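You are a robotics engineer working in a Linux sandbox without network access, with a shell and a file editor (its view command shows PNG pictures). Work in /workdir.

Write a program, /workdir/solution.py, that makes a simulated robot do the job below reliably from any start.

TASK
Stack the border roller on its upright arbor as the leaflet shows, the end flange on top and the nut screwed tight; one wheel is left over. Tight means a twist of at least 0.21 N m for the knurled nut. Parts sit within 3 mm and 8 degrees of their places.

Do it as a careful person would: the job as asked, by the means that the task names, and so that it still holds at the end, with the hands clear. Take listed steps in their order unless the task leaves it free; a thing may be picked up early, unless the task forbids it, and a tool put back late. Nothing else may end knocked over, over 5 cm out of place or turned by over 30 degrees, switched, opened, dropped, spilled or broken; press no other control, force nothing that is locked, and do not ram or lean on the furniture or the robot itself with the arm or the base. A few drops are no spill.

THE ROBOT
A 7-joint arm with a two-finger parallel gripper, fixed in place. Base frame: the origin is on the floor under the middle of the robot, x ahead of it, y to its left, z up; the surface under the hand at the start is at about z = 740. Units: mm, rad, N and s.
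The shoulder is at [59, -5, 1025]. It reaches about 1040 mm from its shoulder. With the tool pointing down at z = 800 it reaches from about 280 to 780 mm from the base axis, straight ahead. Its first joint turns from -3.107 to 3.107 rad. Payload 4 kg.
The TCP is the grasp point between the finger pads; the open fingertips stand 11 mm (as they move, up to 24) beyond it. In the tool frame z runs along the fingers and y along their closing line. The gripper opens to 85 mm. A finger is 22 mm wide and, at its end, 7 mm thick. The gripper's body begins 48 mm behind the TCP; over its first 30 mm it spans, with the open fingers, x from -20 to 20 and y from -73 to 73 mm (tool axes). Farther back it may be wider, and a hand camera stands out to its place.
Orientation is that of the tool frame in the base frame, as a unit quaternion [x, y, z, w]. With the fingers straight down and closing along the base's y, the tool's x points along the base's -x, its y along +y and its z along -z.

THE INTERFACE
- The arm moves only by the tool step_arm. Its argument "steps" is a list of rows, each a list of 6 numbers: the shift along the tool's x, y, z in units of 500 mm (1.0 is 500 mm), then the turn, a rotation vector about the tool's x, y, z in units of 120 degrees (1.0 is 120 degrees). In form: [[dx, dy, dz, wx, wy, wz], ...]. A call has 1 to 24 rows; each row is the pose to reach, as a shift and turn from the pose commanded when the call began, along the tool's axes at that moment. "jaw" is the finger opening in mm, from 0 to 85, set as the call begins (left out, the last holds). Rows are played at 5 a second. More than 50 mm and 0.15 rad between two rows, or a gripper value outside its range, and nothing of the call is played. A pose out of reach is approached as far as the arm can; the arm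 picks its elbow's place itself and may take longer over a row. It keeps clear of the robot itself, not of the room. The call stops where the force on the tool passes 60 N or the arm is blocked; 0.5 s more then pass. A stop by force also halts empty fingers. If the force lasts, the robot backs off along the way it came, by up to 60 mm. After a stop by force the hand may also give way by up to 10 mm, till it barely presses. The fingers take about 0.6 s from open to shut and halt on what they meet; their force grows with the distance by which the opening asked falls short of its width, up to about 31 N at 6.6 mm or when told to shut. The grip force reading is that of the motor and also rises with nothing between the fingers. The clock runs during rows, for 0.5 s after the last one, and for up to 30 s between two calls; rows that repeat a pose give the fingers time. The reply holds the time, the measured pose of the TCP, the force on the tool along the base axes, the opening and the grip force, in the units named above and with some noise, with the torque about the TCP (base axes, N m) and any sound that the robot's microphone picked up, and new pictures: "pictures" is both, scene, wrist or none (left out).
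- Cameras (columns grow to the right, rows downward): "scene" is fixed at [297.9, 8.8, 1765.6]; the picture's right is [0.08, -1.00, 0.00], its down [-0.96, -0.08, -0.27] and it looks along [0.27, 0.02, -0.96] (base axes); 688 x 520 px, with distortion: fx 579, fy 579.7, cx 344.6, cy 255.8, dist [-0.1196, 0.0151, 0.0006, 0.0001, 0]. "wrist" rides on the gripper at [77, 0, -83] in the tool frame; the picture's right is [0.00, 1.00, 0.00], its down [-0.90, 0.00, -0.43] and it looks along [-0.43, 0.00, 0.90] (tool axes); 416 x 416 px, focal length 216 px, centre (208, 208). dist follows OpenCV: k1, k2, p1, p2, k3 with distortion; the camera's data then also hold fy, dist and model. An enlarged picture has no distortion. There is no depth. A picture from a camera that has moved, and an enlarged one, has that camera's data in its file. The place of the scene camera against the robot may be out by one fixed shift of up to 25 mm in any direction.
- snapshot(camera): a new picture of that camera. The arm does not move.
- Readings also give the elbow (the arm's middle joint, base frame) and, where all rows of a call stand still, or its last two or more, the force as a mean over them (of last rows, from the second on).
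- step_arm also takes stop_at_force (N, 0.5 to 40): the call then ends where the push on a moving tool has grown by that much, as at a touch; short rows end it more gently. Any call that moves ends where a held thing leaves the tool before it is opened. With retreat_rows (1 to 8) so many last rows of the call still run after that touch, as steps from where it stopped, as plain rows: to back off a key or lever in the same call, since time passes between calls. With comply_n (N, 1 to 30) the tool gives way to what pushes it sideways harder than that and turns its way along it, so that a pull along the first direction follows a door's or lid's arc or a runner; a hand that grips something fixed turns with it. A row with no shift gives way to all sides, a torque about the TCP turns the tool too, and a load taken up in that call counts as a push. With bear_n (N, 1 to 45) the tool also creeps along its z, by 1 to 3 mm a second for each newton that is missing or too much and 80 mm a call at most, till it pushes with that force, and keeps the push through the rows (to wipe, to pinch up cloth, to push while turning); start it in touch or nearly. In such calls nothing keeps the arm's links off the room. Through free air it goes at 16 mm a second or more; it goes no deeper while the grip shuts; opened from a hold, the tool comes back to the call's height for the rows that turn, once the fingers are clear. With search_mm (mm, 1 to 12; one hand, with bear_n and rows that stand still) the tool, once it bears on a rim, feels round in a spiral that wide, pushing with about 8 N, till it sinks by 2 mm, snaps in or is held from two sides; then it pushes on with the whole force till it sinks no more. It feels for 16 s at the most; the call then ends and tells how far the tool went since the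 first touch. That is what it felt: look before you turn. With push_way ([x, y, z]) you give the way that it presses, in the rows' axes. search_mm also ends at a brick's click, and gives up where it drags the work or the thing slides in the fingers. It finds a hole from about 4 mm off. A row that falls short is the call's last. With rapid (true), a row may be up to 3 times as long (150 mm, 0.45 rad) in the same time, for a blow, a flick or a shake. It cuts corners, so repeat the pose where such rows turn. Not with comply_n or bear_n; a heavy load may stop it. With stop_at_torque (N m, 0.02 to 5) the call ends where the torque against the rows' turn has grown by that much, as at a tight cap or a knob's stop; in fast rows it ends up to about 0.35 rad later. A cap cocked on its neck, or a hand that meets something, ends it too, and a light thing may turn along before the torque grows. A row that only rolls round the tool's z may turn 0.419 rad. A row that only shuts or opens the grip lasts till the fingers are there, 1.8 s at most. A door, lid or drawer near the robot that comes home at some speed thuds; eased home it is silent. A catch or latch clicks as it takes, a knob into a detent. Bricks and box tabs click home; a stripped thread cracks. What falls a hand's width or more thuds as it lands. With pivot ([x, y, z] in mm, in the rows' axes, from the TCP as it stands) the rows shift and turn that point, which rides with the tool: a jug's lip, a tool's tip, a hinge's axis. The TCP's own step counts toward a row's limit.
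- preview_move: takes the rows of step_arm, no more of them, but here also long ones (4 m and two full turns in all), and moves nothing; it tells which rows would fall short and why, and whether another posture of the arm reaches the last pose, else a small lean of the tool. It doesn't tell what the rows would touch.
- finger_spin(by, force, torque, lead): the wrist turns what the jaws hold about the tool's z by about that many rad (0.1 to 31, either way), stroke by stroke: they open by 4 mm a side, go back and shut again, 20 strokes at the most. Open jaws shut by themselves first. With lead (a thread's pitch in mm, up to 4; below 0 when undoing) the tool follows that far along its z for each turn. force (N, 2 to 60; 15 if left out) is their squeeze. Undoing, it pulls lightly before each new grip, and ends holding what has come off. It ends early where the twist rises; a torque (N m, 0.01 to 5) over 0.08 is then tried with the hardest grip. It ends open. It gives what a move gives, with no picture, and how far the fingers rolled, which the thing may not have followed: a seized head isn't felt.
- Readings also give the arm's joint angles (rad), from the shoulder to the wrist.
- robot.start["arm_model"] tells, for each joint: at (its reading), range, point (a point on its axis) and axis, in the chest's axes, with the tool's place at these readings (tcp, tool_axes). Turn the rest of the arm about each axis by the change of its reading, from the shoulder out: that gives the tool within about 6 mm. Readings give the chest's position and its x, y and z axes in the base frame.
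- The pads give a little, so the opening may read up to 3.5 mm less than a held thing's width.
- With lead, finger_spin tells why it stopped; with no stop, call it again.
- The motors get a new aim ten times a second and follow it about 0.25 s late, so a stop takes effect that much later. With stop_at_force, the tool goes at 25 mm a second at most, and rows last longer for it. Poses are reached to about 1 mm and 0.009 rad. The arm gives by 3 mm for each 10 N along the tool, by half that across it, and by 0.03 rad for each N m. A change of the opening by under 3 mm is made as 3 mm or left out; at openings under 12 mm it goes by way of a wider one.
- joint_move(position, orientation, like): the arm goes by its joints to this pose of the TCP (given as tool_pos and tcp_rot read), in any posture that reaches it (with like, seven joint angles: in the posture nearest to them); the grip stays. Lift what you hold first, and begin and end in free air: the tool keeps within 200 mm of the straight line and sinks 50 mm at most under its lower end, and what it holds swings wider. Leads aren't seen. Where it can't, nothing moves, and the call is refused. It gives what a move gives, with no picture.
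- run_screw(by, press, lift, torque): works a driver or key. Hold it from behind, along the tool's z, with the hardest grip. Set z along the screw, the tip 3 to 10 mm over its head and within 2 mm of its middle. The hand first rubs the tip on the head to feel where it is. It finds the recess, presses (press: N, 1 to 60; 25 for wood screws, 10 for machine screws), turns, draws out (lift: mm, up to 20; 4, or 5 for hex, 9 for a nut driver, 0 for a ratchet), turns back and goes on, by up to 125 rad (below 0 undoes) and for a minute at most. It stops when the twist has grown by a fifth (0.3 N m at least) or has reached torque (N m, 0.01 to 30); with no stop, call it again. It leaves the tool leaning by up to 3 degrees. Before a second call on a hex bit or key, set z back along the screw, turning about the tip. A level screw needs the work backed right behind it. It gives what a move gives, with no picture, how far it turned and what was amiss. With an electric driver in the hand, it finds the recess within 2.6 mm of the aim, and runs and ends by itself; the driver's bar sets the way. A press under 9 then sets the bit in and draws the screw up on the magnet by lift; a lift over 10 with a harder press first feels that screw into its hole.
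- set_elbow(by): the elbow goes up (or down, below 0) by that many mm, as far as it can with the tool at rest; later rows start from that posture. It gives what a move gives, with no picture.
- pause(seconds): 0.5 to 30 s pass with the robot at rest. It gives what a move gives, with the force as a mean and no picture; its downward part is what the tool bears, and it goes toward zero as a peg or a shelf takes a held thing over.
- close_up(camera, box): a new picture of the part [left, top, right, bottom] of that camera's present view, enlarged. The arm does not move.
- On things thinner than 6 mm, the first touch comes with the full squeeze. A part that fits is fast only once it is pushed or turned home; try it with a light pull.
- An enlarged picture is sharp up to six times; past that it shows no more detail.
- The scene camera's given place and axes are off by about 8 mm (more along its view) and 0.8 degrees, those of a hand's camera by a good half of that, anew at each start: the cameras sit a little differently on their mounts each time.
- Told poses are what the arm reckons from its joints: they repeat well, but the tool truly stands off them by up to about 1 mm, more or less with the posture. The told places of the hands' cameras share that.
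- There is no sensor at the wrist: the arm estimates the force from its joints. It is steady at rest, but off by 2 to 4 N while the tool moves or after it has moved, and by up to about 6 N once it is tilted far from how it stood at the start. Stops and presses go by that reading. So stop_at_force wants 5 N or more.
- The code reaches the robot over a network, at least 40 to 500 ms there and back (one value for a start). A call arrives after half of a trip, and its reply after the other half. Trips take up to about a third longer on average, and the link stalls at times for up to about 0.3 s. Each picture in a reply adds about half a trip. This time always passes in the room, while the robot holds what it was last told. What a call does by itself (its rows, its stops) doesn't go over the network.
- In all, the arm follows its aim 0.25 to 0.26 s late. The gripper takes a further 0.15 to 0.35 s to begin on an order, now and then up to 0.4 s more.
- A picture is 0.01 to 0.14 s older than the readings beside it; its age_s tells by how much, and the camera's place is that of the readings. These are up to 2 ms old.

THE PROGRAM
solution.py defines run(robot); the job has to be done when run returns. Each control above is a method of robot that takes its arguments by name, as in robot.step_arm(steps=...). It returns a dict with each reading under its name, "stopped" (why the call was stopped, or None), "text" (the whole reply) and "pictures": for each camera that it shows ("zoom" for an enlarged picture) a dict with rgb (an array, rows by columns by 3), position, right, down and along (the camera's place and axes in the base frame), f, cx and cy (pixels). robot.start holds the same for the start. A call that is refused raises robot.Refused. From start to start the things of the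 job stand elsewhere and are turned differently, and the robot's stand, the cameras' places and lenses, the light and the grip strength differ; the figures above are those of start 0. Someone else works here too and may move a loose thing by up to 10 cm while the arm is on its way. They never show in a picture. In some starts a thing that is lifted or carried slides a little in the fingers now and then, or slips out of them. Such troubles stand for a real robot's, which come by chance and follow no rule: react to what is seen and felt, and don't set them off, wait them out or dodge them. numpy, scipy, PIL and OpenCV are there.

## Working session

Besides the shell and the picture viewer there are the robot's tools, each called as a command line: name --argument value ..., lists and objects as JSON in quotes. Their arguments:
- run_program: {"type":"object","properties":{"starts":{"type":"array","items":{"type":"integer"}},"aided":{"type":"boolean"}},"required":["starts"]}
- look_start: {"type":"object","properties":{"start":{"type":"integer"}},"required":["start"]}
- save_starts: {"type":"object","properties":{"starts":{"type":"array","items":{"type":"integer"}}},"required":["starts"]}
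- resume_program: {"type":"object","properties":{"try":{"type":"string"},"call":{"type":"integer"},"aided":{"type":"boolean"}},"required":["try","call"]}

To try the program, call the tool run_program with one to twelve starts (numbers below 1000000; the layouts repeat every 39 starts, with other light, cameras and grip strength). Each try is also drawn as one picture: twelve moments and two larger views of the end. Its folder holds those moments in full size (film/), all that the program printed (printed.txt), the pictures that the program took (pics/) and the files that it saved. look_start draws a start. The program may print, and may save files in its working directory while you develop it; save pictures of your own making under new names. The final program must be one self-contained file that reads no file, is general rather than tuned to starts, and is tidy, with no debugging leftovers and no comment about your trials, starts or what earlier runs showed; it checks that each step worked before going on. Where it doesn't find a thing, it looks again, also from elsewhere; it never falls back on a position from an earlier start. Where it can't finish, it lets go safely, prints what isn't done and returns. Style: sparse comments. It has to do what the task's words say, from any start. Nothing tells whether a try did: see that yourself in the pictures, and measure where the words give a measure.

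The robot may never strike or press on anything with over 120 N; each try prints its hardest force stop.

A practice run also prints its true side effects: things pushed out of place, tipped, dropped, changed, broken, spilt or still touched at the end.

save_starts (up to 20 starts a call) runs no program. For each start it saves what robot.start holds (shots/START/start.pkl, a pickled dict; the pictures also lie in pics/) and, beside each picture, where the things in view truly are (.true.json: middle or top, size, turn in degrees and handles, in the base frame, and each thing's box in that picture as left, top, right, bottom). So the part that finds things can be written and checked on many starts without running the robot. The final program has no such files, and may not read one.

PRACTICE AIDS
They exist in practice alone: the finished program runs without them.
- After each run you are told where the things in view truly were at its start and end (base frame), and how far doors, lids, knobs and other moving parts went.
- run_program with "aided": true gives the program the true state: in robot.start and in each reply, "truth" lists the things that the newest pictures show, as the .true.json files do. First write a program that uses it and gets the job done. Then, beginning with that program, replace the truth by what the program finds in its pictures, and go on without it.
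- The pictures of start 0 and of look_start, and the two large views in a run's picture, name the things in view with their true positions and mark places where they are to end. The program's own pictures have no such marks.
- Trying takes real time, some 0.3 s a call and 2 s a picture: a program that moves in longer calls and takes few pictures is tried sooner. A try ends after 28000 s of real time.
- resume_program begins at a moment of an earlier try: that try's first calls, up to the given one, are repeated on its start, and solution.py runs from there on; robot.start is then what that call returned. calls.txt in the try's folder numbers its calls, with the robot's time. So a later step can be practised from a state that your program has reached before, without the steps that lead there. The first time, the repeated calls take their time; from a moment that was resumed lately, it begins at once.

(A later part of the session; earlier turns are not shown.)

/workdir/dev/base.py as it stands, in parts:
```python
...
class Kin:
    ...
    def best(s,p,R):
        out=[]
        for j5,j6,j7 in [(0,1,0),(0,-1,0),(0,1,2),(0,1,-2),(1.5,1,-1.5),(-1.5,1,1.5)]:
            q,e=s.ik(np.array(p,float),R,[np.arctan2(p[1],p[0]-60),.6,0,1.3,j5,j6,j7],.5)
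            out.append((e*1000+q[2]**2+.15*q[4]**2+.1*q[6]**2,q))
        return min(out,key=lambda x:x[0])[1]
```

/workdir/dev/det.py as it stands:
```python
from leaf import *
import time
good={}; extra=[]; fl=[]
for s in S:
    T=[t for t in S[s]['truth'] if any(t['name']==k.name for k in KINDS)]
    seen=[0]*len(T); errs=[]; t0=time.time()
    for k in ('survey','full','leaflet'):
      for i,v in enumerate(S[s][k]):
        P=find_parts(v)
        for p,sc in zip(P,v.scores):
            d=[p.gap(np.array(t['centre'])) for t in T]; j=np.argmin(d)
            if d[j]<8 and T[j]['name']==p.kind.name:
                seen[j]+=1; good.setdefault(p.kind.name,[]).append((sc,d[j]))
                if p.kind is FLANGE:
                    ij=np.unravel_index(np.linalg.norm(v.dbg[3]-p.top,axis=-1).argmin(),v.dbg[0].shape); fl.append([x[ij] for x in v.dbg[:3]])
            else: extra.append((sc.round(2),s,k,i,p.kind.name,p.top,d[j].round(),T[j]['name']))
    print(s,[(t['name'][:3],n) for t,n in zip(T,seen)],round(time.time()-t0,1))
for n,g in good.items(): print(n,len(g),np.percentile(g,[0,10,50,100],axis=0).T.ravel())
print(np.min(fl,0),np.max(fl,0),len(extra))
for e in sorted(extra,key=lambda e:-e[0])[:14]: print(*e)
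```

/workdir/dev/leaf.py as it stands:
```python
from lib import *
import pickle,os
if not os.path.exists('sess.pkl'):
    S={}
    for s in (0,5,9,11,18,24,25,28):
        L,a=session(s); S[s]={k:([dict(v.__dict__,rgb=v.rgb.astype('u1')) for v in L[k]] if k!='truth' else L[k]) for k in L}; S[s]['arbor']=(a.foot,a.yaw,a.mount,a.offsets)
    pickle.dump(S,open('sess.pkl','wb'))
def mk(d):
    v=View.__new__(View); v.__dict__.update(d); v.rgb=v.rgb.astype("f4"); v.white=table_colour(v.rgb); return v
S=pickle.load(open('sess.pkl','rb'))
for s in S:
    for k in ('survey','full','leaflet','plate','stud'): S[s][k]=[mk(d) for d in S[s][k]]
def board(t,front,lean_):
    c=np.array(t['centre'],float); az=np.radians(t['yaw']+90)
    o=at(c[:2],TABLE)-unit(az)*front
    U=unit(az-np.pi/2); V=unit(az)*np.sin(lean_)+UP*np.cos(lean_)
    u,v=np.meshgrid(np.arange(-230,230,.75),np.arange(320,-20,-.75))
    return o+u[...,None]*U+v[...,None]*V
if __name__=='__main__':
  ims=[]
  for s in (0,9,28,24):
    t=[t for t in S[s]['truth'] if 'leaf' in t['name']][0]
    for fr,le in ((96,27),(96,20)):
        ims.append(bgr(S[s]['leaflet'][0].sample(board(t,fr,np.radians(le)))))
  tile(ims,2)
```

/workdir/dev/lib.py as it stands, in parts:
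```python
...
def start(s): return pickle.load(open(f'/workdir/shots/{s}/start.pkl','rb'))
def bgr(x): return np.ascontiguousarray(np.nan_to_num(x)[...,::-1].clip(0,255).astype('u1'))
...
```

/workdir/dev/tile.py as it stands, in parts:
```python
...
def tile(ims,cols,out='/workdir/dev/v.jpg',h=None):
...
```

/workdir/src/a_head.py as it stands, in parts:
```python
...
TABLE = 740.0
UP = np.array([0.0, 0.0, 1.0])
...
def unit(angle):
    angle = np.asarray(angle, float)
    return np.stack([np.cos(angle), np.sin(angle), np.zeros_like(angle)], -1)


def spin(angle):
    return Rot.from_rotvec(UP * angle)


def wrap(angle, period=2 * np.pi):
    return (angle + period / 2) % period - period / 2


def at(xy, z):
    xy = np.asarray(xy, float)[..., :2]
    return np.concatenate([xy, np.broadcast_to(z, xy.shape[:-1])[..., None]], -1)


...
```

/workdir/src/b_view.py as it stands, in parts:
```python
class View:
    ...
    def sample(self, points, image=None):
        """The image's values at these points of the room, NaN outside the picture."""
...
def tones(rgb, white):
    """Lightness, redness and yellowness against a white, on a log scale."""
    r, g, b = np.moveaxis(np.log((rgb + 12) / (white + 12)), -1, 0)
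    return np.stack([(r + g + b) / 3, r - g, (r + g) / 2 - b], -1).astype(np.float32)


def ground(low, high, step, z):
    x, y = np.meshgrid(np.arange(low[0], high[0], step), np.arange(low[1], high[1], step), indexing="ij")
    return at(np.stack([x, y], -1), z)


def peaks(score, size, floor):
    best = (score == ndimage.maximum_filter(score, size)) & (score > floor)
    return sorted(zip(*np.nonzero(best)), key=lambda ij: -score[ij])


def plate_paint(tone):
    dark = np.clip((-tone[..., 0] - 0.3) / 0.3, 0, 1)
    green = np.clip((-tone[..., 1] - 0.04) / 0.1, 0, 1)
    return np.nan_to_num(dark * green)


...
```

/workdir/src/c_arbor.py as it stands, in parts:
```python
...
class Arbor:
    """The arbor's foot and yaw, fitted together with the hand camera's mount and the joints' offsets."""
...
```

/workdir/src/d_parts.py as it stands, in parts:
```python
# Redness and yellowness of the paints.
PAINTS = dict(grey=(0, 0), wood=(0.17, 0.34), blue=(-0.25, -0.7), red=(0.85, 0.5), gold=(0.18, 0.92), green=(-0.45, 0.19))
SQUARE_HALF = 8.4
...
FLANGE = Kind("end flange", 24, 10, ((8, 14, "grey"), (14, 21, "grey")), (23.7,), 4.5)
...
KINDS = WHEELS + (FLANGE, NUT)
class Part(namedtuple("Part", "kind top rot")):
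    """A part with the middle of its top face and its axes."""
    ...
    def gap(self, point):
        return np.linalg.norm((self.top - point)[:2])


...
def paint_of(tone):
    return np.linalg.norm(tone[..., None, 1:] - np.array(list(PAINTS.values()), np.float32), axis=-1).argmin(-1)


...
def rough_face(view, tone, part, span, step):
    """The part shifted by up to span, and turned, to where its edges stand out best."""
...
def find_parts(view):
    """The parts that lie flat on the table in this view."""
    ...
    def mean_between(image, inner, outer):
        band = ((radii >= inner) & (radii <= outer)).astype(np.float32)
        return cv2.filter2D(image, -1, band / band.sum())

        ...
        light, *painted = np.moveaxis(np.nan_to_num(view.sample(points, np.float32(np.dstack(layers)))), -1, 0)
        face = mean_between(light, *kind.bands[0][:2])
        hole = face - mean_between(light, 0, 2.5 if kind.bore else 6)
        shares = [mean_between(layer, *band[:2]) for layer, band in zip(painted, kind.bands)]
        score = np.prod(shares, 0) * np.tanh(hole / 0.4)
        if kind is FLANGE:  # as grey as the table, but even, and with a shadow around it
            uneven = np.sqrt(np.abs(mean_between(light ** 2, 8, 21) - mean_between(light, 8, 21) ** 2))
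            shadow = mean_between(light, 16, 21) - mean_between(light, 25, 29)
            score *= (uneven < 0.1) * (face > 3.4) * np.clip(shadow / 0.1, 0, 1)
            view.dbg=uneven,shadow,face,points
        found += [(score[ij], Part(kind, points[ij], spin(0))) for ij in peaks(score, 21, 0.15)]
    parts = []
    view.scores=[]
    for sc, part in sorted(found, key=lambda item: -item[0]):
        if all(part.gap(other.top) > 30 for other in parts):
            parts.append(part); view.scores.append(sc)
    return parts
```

```bash
cd /workdir && sed -i 's/(uneven < 0.1) \* (face > 3.4) \* np.clip(shadow \/ 0.1, 0, 1)/(uneven < 0.05) * (face > 3.4) * np.clip(shadow \/ 0.05 - 1, 0, 1)/' src/d_parts.py && cd dev && python det.py | tail -16; python - <<'E'
from leaf import *
print([(t['name'],t['centre']) for t in S[5]['truth']])
tile([bgr(v.rgb) for v in S[5]['survey']]+[bgr(start(5)['pictures']['scene']['rgb'])],4,h=330)
E
```

```text
dot wheel 30 [0.18 0.63 0.84 0.94 0.53 0.96 1.68 3.69]
[0.01 0.13 3.84] [0.03 1.3  4.3 ] 532
0.76 11 survey 5 end flange [ 782.68 -411.9   750.  ] 157.0 zigzag wheel
0.73 11 full 0 end flange [ 780.45 -412.07  750.  ] 156.0 zigzag wheel
0.63 0 full 0 spacer wheel [561.64 229.73 752.  ] 5.0 dot wheel
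0.6 18 survey 3 end flange [604.56 314.79 750.  ] 100.0 dot wheel
0.57 9 survey 1 end flange [-152.9  -678.16  750.  ] 351.0 end flange
0.53 25 survey 3 end flange [604.48 365.22 750.  ] 101.0 dot wheel
0.51 11 survey 4 end flange [476.73 -33.72 750.  ] 167.0 diamond wheel
0.51 11 survey 5 end flange [474.68 -35.9  750.  ] 170.0 diamond wheel
0.51 24 leaflet 0 spacer wheel [660.21 282.88 752.  ] 8.0 dot wheel
0.5 25 survey 5 end flange [ 423.12 -280.65  750.  ] 134.0 zigzag wheel
0.49 0 survey 5 end flange [ 423.92 -329.96  750.  ] 229.0 spacer wheel
0.45 25 survey 5 end flange [497.12  85.35 750.  ] 101.0 diamond wheel
0.44 28 survey 1 end flange [ 542.78 -253.36  750.  ] 84.0 stripe wheel
0.42 5 survey 1 end flange [ 324.94 -588.59  750.  ] 294.0 knurled nut
[('stripe wheel', [438.0, -104.0, 746.0]), ('zigzag wheel', [651.0, 205.0, 751.0]), ('spacer wheel', [666.0, -253.0, 746.0]), ('diamond wheel', [560.0, 77.0, 755.0]), ('spacer wheel', [455.0, 283.0, 746.0]), ('zigzag wheel', [364.0, -225.0, 751.0]), ('stripe wheel', [661.0, 61.0, 746.0]), ('end flange', [470.0, 58.0, 745.0]), ('knurled nut', [579.0, -441.0, 747.0]), ('dot wheel', [560.0, 175.0, 751.0]), ('leaflet', [904.0, -1.0, 873.0])]
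```

View /workdir/dev/v.jpg

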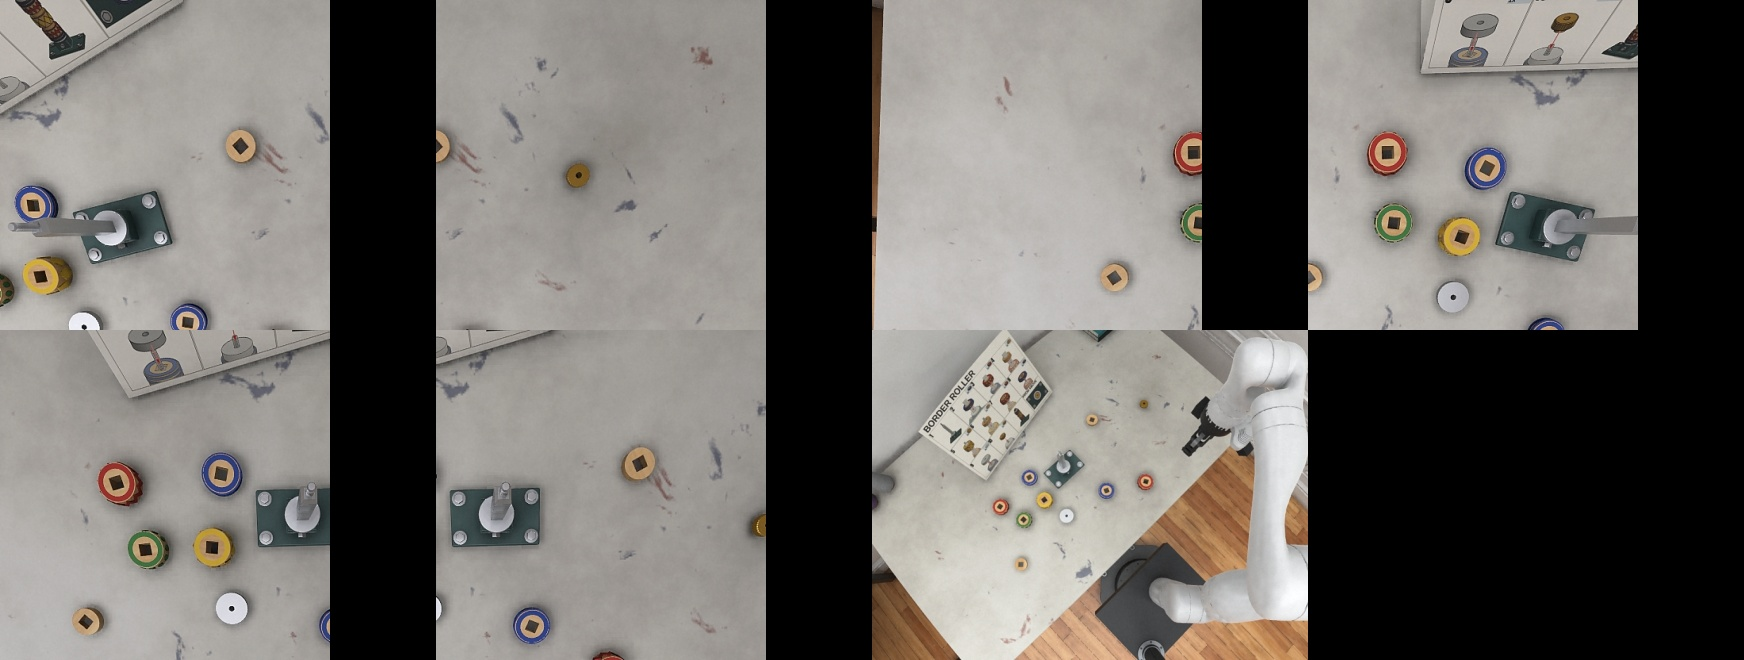

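```bash
cd /workdir/dev && sed -n '/^def find_parts/,$p' ../src/d_parts.py; python - <<'E'
from leaf import *
v=S[11]['survey'][5]; P=find_parts(v)
for p,sc in list(zip(P,v.scores))[:12]:
    ij=np.unravel_index(np.linalg.norm(v.dbg[3]-p.top,axis=-1).argmin(),v.dbg[0].shape)
    print(p.kind.name,p.top,round(sc,2),[float(x[ij].round(2)) for x in v.dbg[:3]])
E
```

```text
def find_parts(view):
    """The parts that lie flat on the table in this view."""
    step, tone = 2.0, tones(view.rgb, view.white)
    paint = paint_of(tone)
    height = view.origin[2] - TABLE
    middle = view.origin - view.axes[:, 2] * height / view.axes[2, 2]
    half = height * min(1.3, 1.6 * max(view.rgb.shape) / 2 / view.focal[0])
    radii = np.hypot(*np.meshgrid(*[np.arange(-15, 16) * step] * 2))

    def mean_between(image, inner, outer):
        band = ((radii >= inner) & (radii <= outer)).astype(np.float32)
        return cv2.filter2D(image, -1, band / band.sum())

    found = []
    for kind in KINDS:
        points = ground(middle - half, middle + half, step, TABLE + kind.height)
        layers = [tone[..., 0] + 4] + [paint == list(PAINTS).index(name) for _, _, name in kind.bands]
        light, *painted = np.moveaxis(np.nan_to_num(view.sample(points, np.float32(np.dstack(layers)))), -1, 0)
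        face = mean_between(light, *kind.bands[0][:2])
        hole = face - mean_between(light, 0, 2.5 if kind.bore else 6)
        shares = [mean_between(layer, *band[:2]) for layer, band in zip(painted, kind.bands)]
        score = np.prod(shares, 0) * np.tanh(hole / 0.4)
        if kind is FLANGE:  # as grey as the table, but even, and with a shadow around it
            uneven = np.sqrt(np.abs(mean_between(light ** 2, 8, 21) - mean_between(light, 8, 21) ** 2))
            shadow = mean_between(light, 16, 21) - mean_between(light, 25, 29)
            score *= (uneven < 0.05) * (face > 3.4) * np.clip(shadow / 0.05 - 1, 0, 1)
            view.dbg=uneven,shadow,face,points
        found += [(score[ij], Part(kind, points[ij], spin(0))) for ij in peaks(score, 21, 0.15)]
    parts = []
    view.scores=[]
    for sc, part in sorted(found, key=lambda item: -item[0]):
        if all(part.gap(other.top) > 30 for other in parts):
            parts.append(part); view.scores.append(sc)
    return parts
end flange [ 562.68 -365.9   750.  ] 0.99 [0.009999999776482582, 0.2199999988079071, 3.9200000762939453]
knurled nut [ 478.68 -323.9   755.  ] 0.98 [0.2199999988079071, -0.28999999165534973, 3.4100000858306885]
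spacer wheel [ 774.68 -247.9   752.  ] 0.92 [0.25, 0.009999999776482582, 3.7100000381469727]
zigzag wheel [ 686.68 -287.9   762.  ] 0.91 [0.3700000047683716, 0.4000000059604645, 3.5399999618530273]
stripe wheel [ 696.68 -191.9   753.  ] 0.82 [0.28999999165534973, 0.1599999964237213, 3.75]
end flange [ 782.68 -411.9   750.  ] 0.76 [0.029999999329447746, 0.47999998927116394, 3.9600000381469727]
end flange [474.68 -35.9  750.  ] 0.51 [0.029999999329447746, 0.9300000071525574, 4.079999923706055]
```

```bash
cd /workdir && python - <<'E'
p='/workdir/src/d_parts.py'; s=open(p).read()
i=s.index("        layers = [tone"); 
s=s[:i]+'''        layers = [tone[..., 0]] + [paint == list(PAINTS).index(name) for _, _, name in kind.bands]
        layers = view.sample(points, np.float32(np.dstack(layers)))
        whole = mean_between(np.float32(np.isnan(layers[..., 0])), 0, 29) < 1e-3
        light, *painted = np.moveaxis(np.nan_to_num(layers), -1, 0)
        face = mean_between(light, *kind.bands[0][:2])
        hole = face - mean_between(light, 0, 2.5 if kind.bore else 6)
        shares = [mean_between(layer, *band[:2]) for layer, band in zip(painted, kind.bands)]
        score = whole * np.prod(shares, 0) * np.tanh(hole / 0.4)
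        if kind is FLANGE:  # as grey as the table, but even, and with a shadow around it
            spread = mean_between(light ** 2, 8, 21) - mean_between(light, 8, 21) ** 2
            shadow = mean_between(light, 16, 21) - mean_between(light, 25, 29)
            score *= (spread < 0.06 ** 2) * (face > -0.6) * np.clip(shadow / 0.05 - 1, 0, 1)
        found += [(score[ij], Part(kind, points[ij], spin(0))) for ij in peaks(score, 21, 0.45)]
    return [(score, rough_face(view, tone, part, (0, 0, 0), 1.5)) for score, part in distinct(found)]


def distinct(found):
    """Of scored parts that overlap, the best."""
    kept = []
    for score, part in sorted(found, key=lambda item: -item[0]):
        if all(part.gap(other.top) > 30 for _, other in kept):
            kept.append((score, part))
    return kept
'''
s=s.replace("green=(-0.45, 0.19)","green=(-0.38, 0.19)")
open(p,'w').write(s)
E
cat > dev/det.py <<'E'
from leaf import *
import time
good={}; extra=[]
for s in S:
    T=[t for t in S[s]['truth'] if any(t['name']==k.name for k in KINDS)]
    seen=[0]*len(T); errs=[]; t0=time.time()
    for k in ('survey','full','leaflet'):
      for i,v in enumerate(S[s][k]):
        for sc,p in find_parts(v):
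            d=[p.gap(np.array(t['centre'])) for t in T]; j=np.argmin(d)
            if d[j]<8 and T[j]['name']==p.kind.name:
                seen[j]+=1; good.setdefault(p.kind.name,[]).append((sc,d[j],0 if p.kind.bore else abs(np.degrees(wrap(p.yaw-np.radians(T[j]['yaw']),np.pi/2)))))
            else: extra.append((sc.round(2),s,k,i,p.kind.name,p.top,d[j].round(),T[j]['name']))
    print(s,[(t['name'][:3],n) for t,n in zip(T,seen)],round(time.time()-t0,1))
for n,g in good.items(): print(n,len(g),np.percentile(g,[0,10,50,100],axis=0).T.ravel())
print(len(extra))
for e in sorted(extra,key=lambda e:-e[0])[:10]: print(*e)
E
cd dev && python det.py
```

```text
0 [('str', 4), ('zig', 4), ('spa', 5), ('dia', 3), ('spa', 4), ('zig', 2), ('str', 3), ('end', 5), ('knu', 4), ('dot', 3)] 3.5
5 [('str', 2), ('zig', 4), ('spa', 4), ('dia', 4), ('spa', 3), ('zig', 0), ('str', 5), ('end', 3), ('knu', 1), ('dot', 3)] 3.6
9 [('str', 3), ('zig', 5), ('spa', 4), ('dia', 4), ('spa', 3), ('zig', 4), ('str', 4), ('end', 1), ('knu', 5), ('dot', 4)] 3.7
11 [('str', 3), ('zig', 4), ('spa', 4), ('dia', 4), ('spa', 4), ('zig', 4), ('str', 4), ('end', 3), ('knu', 3), ('dot', 3)] 3.6
18 [('str', 5), ('zig', 3), ('spa', 3), ('dia', 3), ('spa', 3), ('zig', 4), ('str', 4), ('end', 3), ('knu', 3), ('dot', 3)] 3.6
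24 [('str', 5), ('zig', 4), ('spa', 5), ('dia', 4), ('spa', 1), ('zig', 3), ('str', 5), ('end', 3), ('knu', 4), ('dot', 3)] 3.8
25 [('str', 2), ('zig', 4), ('spa', 5), ('dia', 2), ('spa', 3), ('zig', 3), ('str', 4), ('end', 5), ('knu', 5), ('dot', 3)] 3.4
28 [('str', 3), ('zig', 4), ('spa', 4), ('dia', 3), ('spa', 4), ('zig', 3), ('str', 3), ('end', 3), ('knu', 5), ('dot', 3)] 3.7
knurled nut 30 [0.77 0.85 0.97 1.   0.19 0.62 1.41 4.1  0.   0.   0.   0.  ]
end flange 26 [0.94 0.96 1.   1.   0.53 0.92 1.38 3.25 0.   0.   0.   0.  ]
spacer wheel 59 [ 0.72  0.84  0.93  0.99  0.75  0.91  1.8   5.52  0.    0.    2.   36.  ]
stripe wheel 59 [0.47 0.66 0.81 0.93 0.26 0.47 1.42 3.53 0.   0.   1.   6.  ]
diamond wheel 27 [0.82 0.83 0.93 0.96 0.26 0.53 1.42 4.59 0.   0.   1.   5.  ]
zigzag wheel 55 [0.6  0.76 0.89 0.96 0.1  0.59 1.44 3.53 0.   0.   1.   4.  ]
dot wheel 25 [0.71 0.8  0.89 0.94 0.5  0.93 1.47 3.33 0.   0.   0.   0.  ]
1
0.49 24 leaflet 0 spacer wheel [660.21 282.88 752.  ] 8.0 dot wheel
```

```bash
cd /workdir && cat > src/d_sheet.py <<'E'


class Leaflet:
    """The leaflet, by the middle of its lower edge and the way that it leans."""
    LEAN, HALF_WIDTH, HEIGHT, DEPTH = np.radians(30), 212, 268, 200
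    STEPS = np.array([(u, v) for v in (239, 149, 57) for u in (-150, -50, 50, 150)], float)

    def __init__(self, x, y, yaw):
        self.foot, self.yaw = np.array([x, y, TABLE]), yaw

    def on_sheet(self, uv):
        rising = unit(self.yaw) * np.sin(self.LEAN) + UP * np.cos(self.LEAN)
        return self.foot + uv[..., :1] * unit(self.yaw - np.pi / 2) + uv[..., 1:] * rising

    def distance(self, points):
        behind, aside, high = spin(-self.yaw).apply(points - self.foot).T
        before = high * np.sin(self.LEAN) - behind * np.cos(self.LEAN)
        return np.max([before, np.abs(aside) - self.HALF_WIDTH, high - self.HEIGHT, behind - self.DEPTH], 0)

    @classmethod
    def find(cls, view, arbor):
        """Match the grid of drawings and the green panel; None if they are not in view."""
        tone = tones(view.rgb, view.white)
        ink = np.clip((np.hypot(tone[..., 1], tone[..., 2]) - tone[..., 0] - 0.3) / 0.3, 0, 1)
        marks = cv2.GaussianBlur(np.float32(np.dstack([ink, plate_paint(tone), ink])), (0, 0), 1.5)
        drawn = (cls.STEPS[:8, None] + [[-14, 0], [0, 4], [0, -4], [14, 0]]).reshape(-1, 2)
        paper = (cls.STEPS[:11, None] + [[-34, 0], [34, 0]]).reshape(-1, 2)
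        panel = np.array([151, 51]) + np.array([[-36, 0], [36, 0], [-27, 9], [27, 9], [-27, -9], [27, -9], [0, 25], [0, -25]])

        def score(feet, yaw):
            seen = [np.nan_to_num(view.sample(at(feet, 0)[:, None] + cls(0, 0, yaw).on_sheet(uv), marks))
                    for uv in (drawn, paper, panel)]
            return (2 * seen[0][..., 0].mean(1) - 2 * seen[1][..., 0].mean(1) + seen[2][..., 1].mean(1)) / 3

        best = np.r_[arbor.foot[:2] + 250 * unit(arbor.yaw)[:2], arbor.yaw]
        for span, step, turn in ((240, 10, 0.1), (15, 2, 0.02)):
            feet = ground(best[:2] - span, best[:2] + span, step, 0).reshape(-1, 3)
            yaws = best[2] + np.arange(-7, 8) * turn
            scores = np.array([score(feet, yaw) for yaw in yaws])
            which, where = np.unravel_index(scores.argmax(), scores.shape)
            best = np.r_[feet[where, :2], yaws[which]]
        view.debug = scores.max()
        return cls(*best) if scores.max() > 0.55 else None

    def read(self, view):
        """The wheel that each step adds, from the bottom up; None if they would not fill the arbor."""
        patch = ground((-18, -7), (19, 8), 1.5, 0).reshape(-1, 3)[:, :2]
        blank = self.on_sheet(self.STEPS[1:8, None] + [[-36, 0], [36, 0], [-36, 10], [36, 10]])
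        drawn = view.sample(self.on_sheet(self.STEPS[1:8, None] + patch))
        paints = paint_of(tones(drawn, np.median(view.sample(blank), 1)[:, None]))
        view.debug = np.array([np.bincount(paint, minlength=len(PAINTS)) / len(paint) for paint in paints]), np.median(tones(drawn, np.median(view.sample(blank), 1)[:, None]),1)
E
cat > dev/lf.py <<'E'
from leaf import *
import time
ims=[]
for s in S:
    t=[t for t in S[s]['truth'] if 'leaf' in t['name']][0]
    a=Arbor(*S[s]['arbor'][0][:2],S[s]['arbor'][1]); v=S[s]['leaflet'][0]
    t0=time.time(); l=Leaflet.find(v,a); sc=v.debug
    if l is None: print(s,'none',sc); continue
    az=np.radians(t['yaw']+90)
    print(s,round(sc,2),l.foot-(at(t['centre'],TABLE)-unit(az)*96),np.degrees(l.yaw-az).round(1),round(time.time()-t0,1))
    l.read(v)
    if s in (9,28,0): print(np.hstack(v.debug))
    u,w=np.meshgrid(np.arange(-230,230,1.),np.arange(320,-20,-1.))
    im=bgr(v.sample(l.on_sheet(np.dstack([u,w]))))
    for a_,b_ in l.STEPS: cv2.rectangle(im,(int(a_+230-18),int(320-b_-7)),(int(a_+230+18),int(320-b_+7)),(0,255,0),1)
    ims.append(im)
tile(ims,4)
E
cd dev && python lf.py
```

```text
0 0.64 [-9.82 -2.17  0.  ] 0.6 0.2
[[ 1.    0.    0.    0.    0.    0.     nan   nan   nan]
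 [ 1.    0.    0.    0.    0.    0.     nan   nan   nan]
 [ 1.    0.    0.    0.    0.    0.     nan   nan   nan]
 [ 0.11  0.7   0.    0.    0.19  0.   -0.79  0.19  0.51]
 [ 0.28  0.72  0.    0.    0.    0.   -0.63  0.19  0.32]
 [ 0.03  0.9   0.    0.07  0.    0.   -0.96  0.35  0.36]
 [ 0.74  0.22  0.04  0.    0.    0.   -0.94  0.12 -0.03]]
5 0.77 [-10.19  -8.43   0.  ] 2.9 0.2
9 0.83 [-4.04  5.39  0.  ] 0.6 0.2
[[ 1.    0.    0.    0.    0.    0.     nan   nan   nan]
 [ 1.    0.    0.    0.    0.    0.     nan   nan   nan]
 [ 0.28  0.7   0.    0.    0.02  0.   -0.54  0.21  0.39]
 [ 0.06  0.55  0.    0.    0.39  0.   -0.8   0.2   0.58]
 [ 0.16  0.83  0.    0.    0.01  0.   -0.68  0.21  0.4 ]
 [ 0.02  0.63  0.    0.34  0.    0.   -1.02  0.4   0.39]
 [ 0.56  0.34  0.1   0.    0.    0.   -1.03  0.12 -0.05]]
11 0.82 [-8.04 -2.37  0.  ] 1.6 0.2
18 0.86 [-8.17 -3.5   0.  ] 1.1 0.2
24 0.78 [-7.79 -2.95  0.  ] 1.4 0.2
25 0.72 [-7.17 -1.43  0.  ] 1.1 0.2
28 0.83 [-6.66  0.86  0.  ] 1.2 0.2
[[ 1.    0.    0.    0.    0.    0.     nan   nan   nan]
 [ 0.08  0.59  0.    0.32  0.    0.   -1.02  0.33  0.35]
 [ 1.    0.    0.    0.    0.    0.     nan   nan   nan]
 [ 0.08  0.62  0.    0.    0.3   0.   -0.83  0.19  0.54]
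 [ 0.2   0.8   0.    0.    0.01  0.   -0.7   0.2   0.37]
 [ 0.01  0.64  0.    0.34  0.    0.   -1.07  0.41  0.36]
 [ 0.62  0.29  0.09  0.    0.    0.   -1.02  0.12 -0.03]]
```

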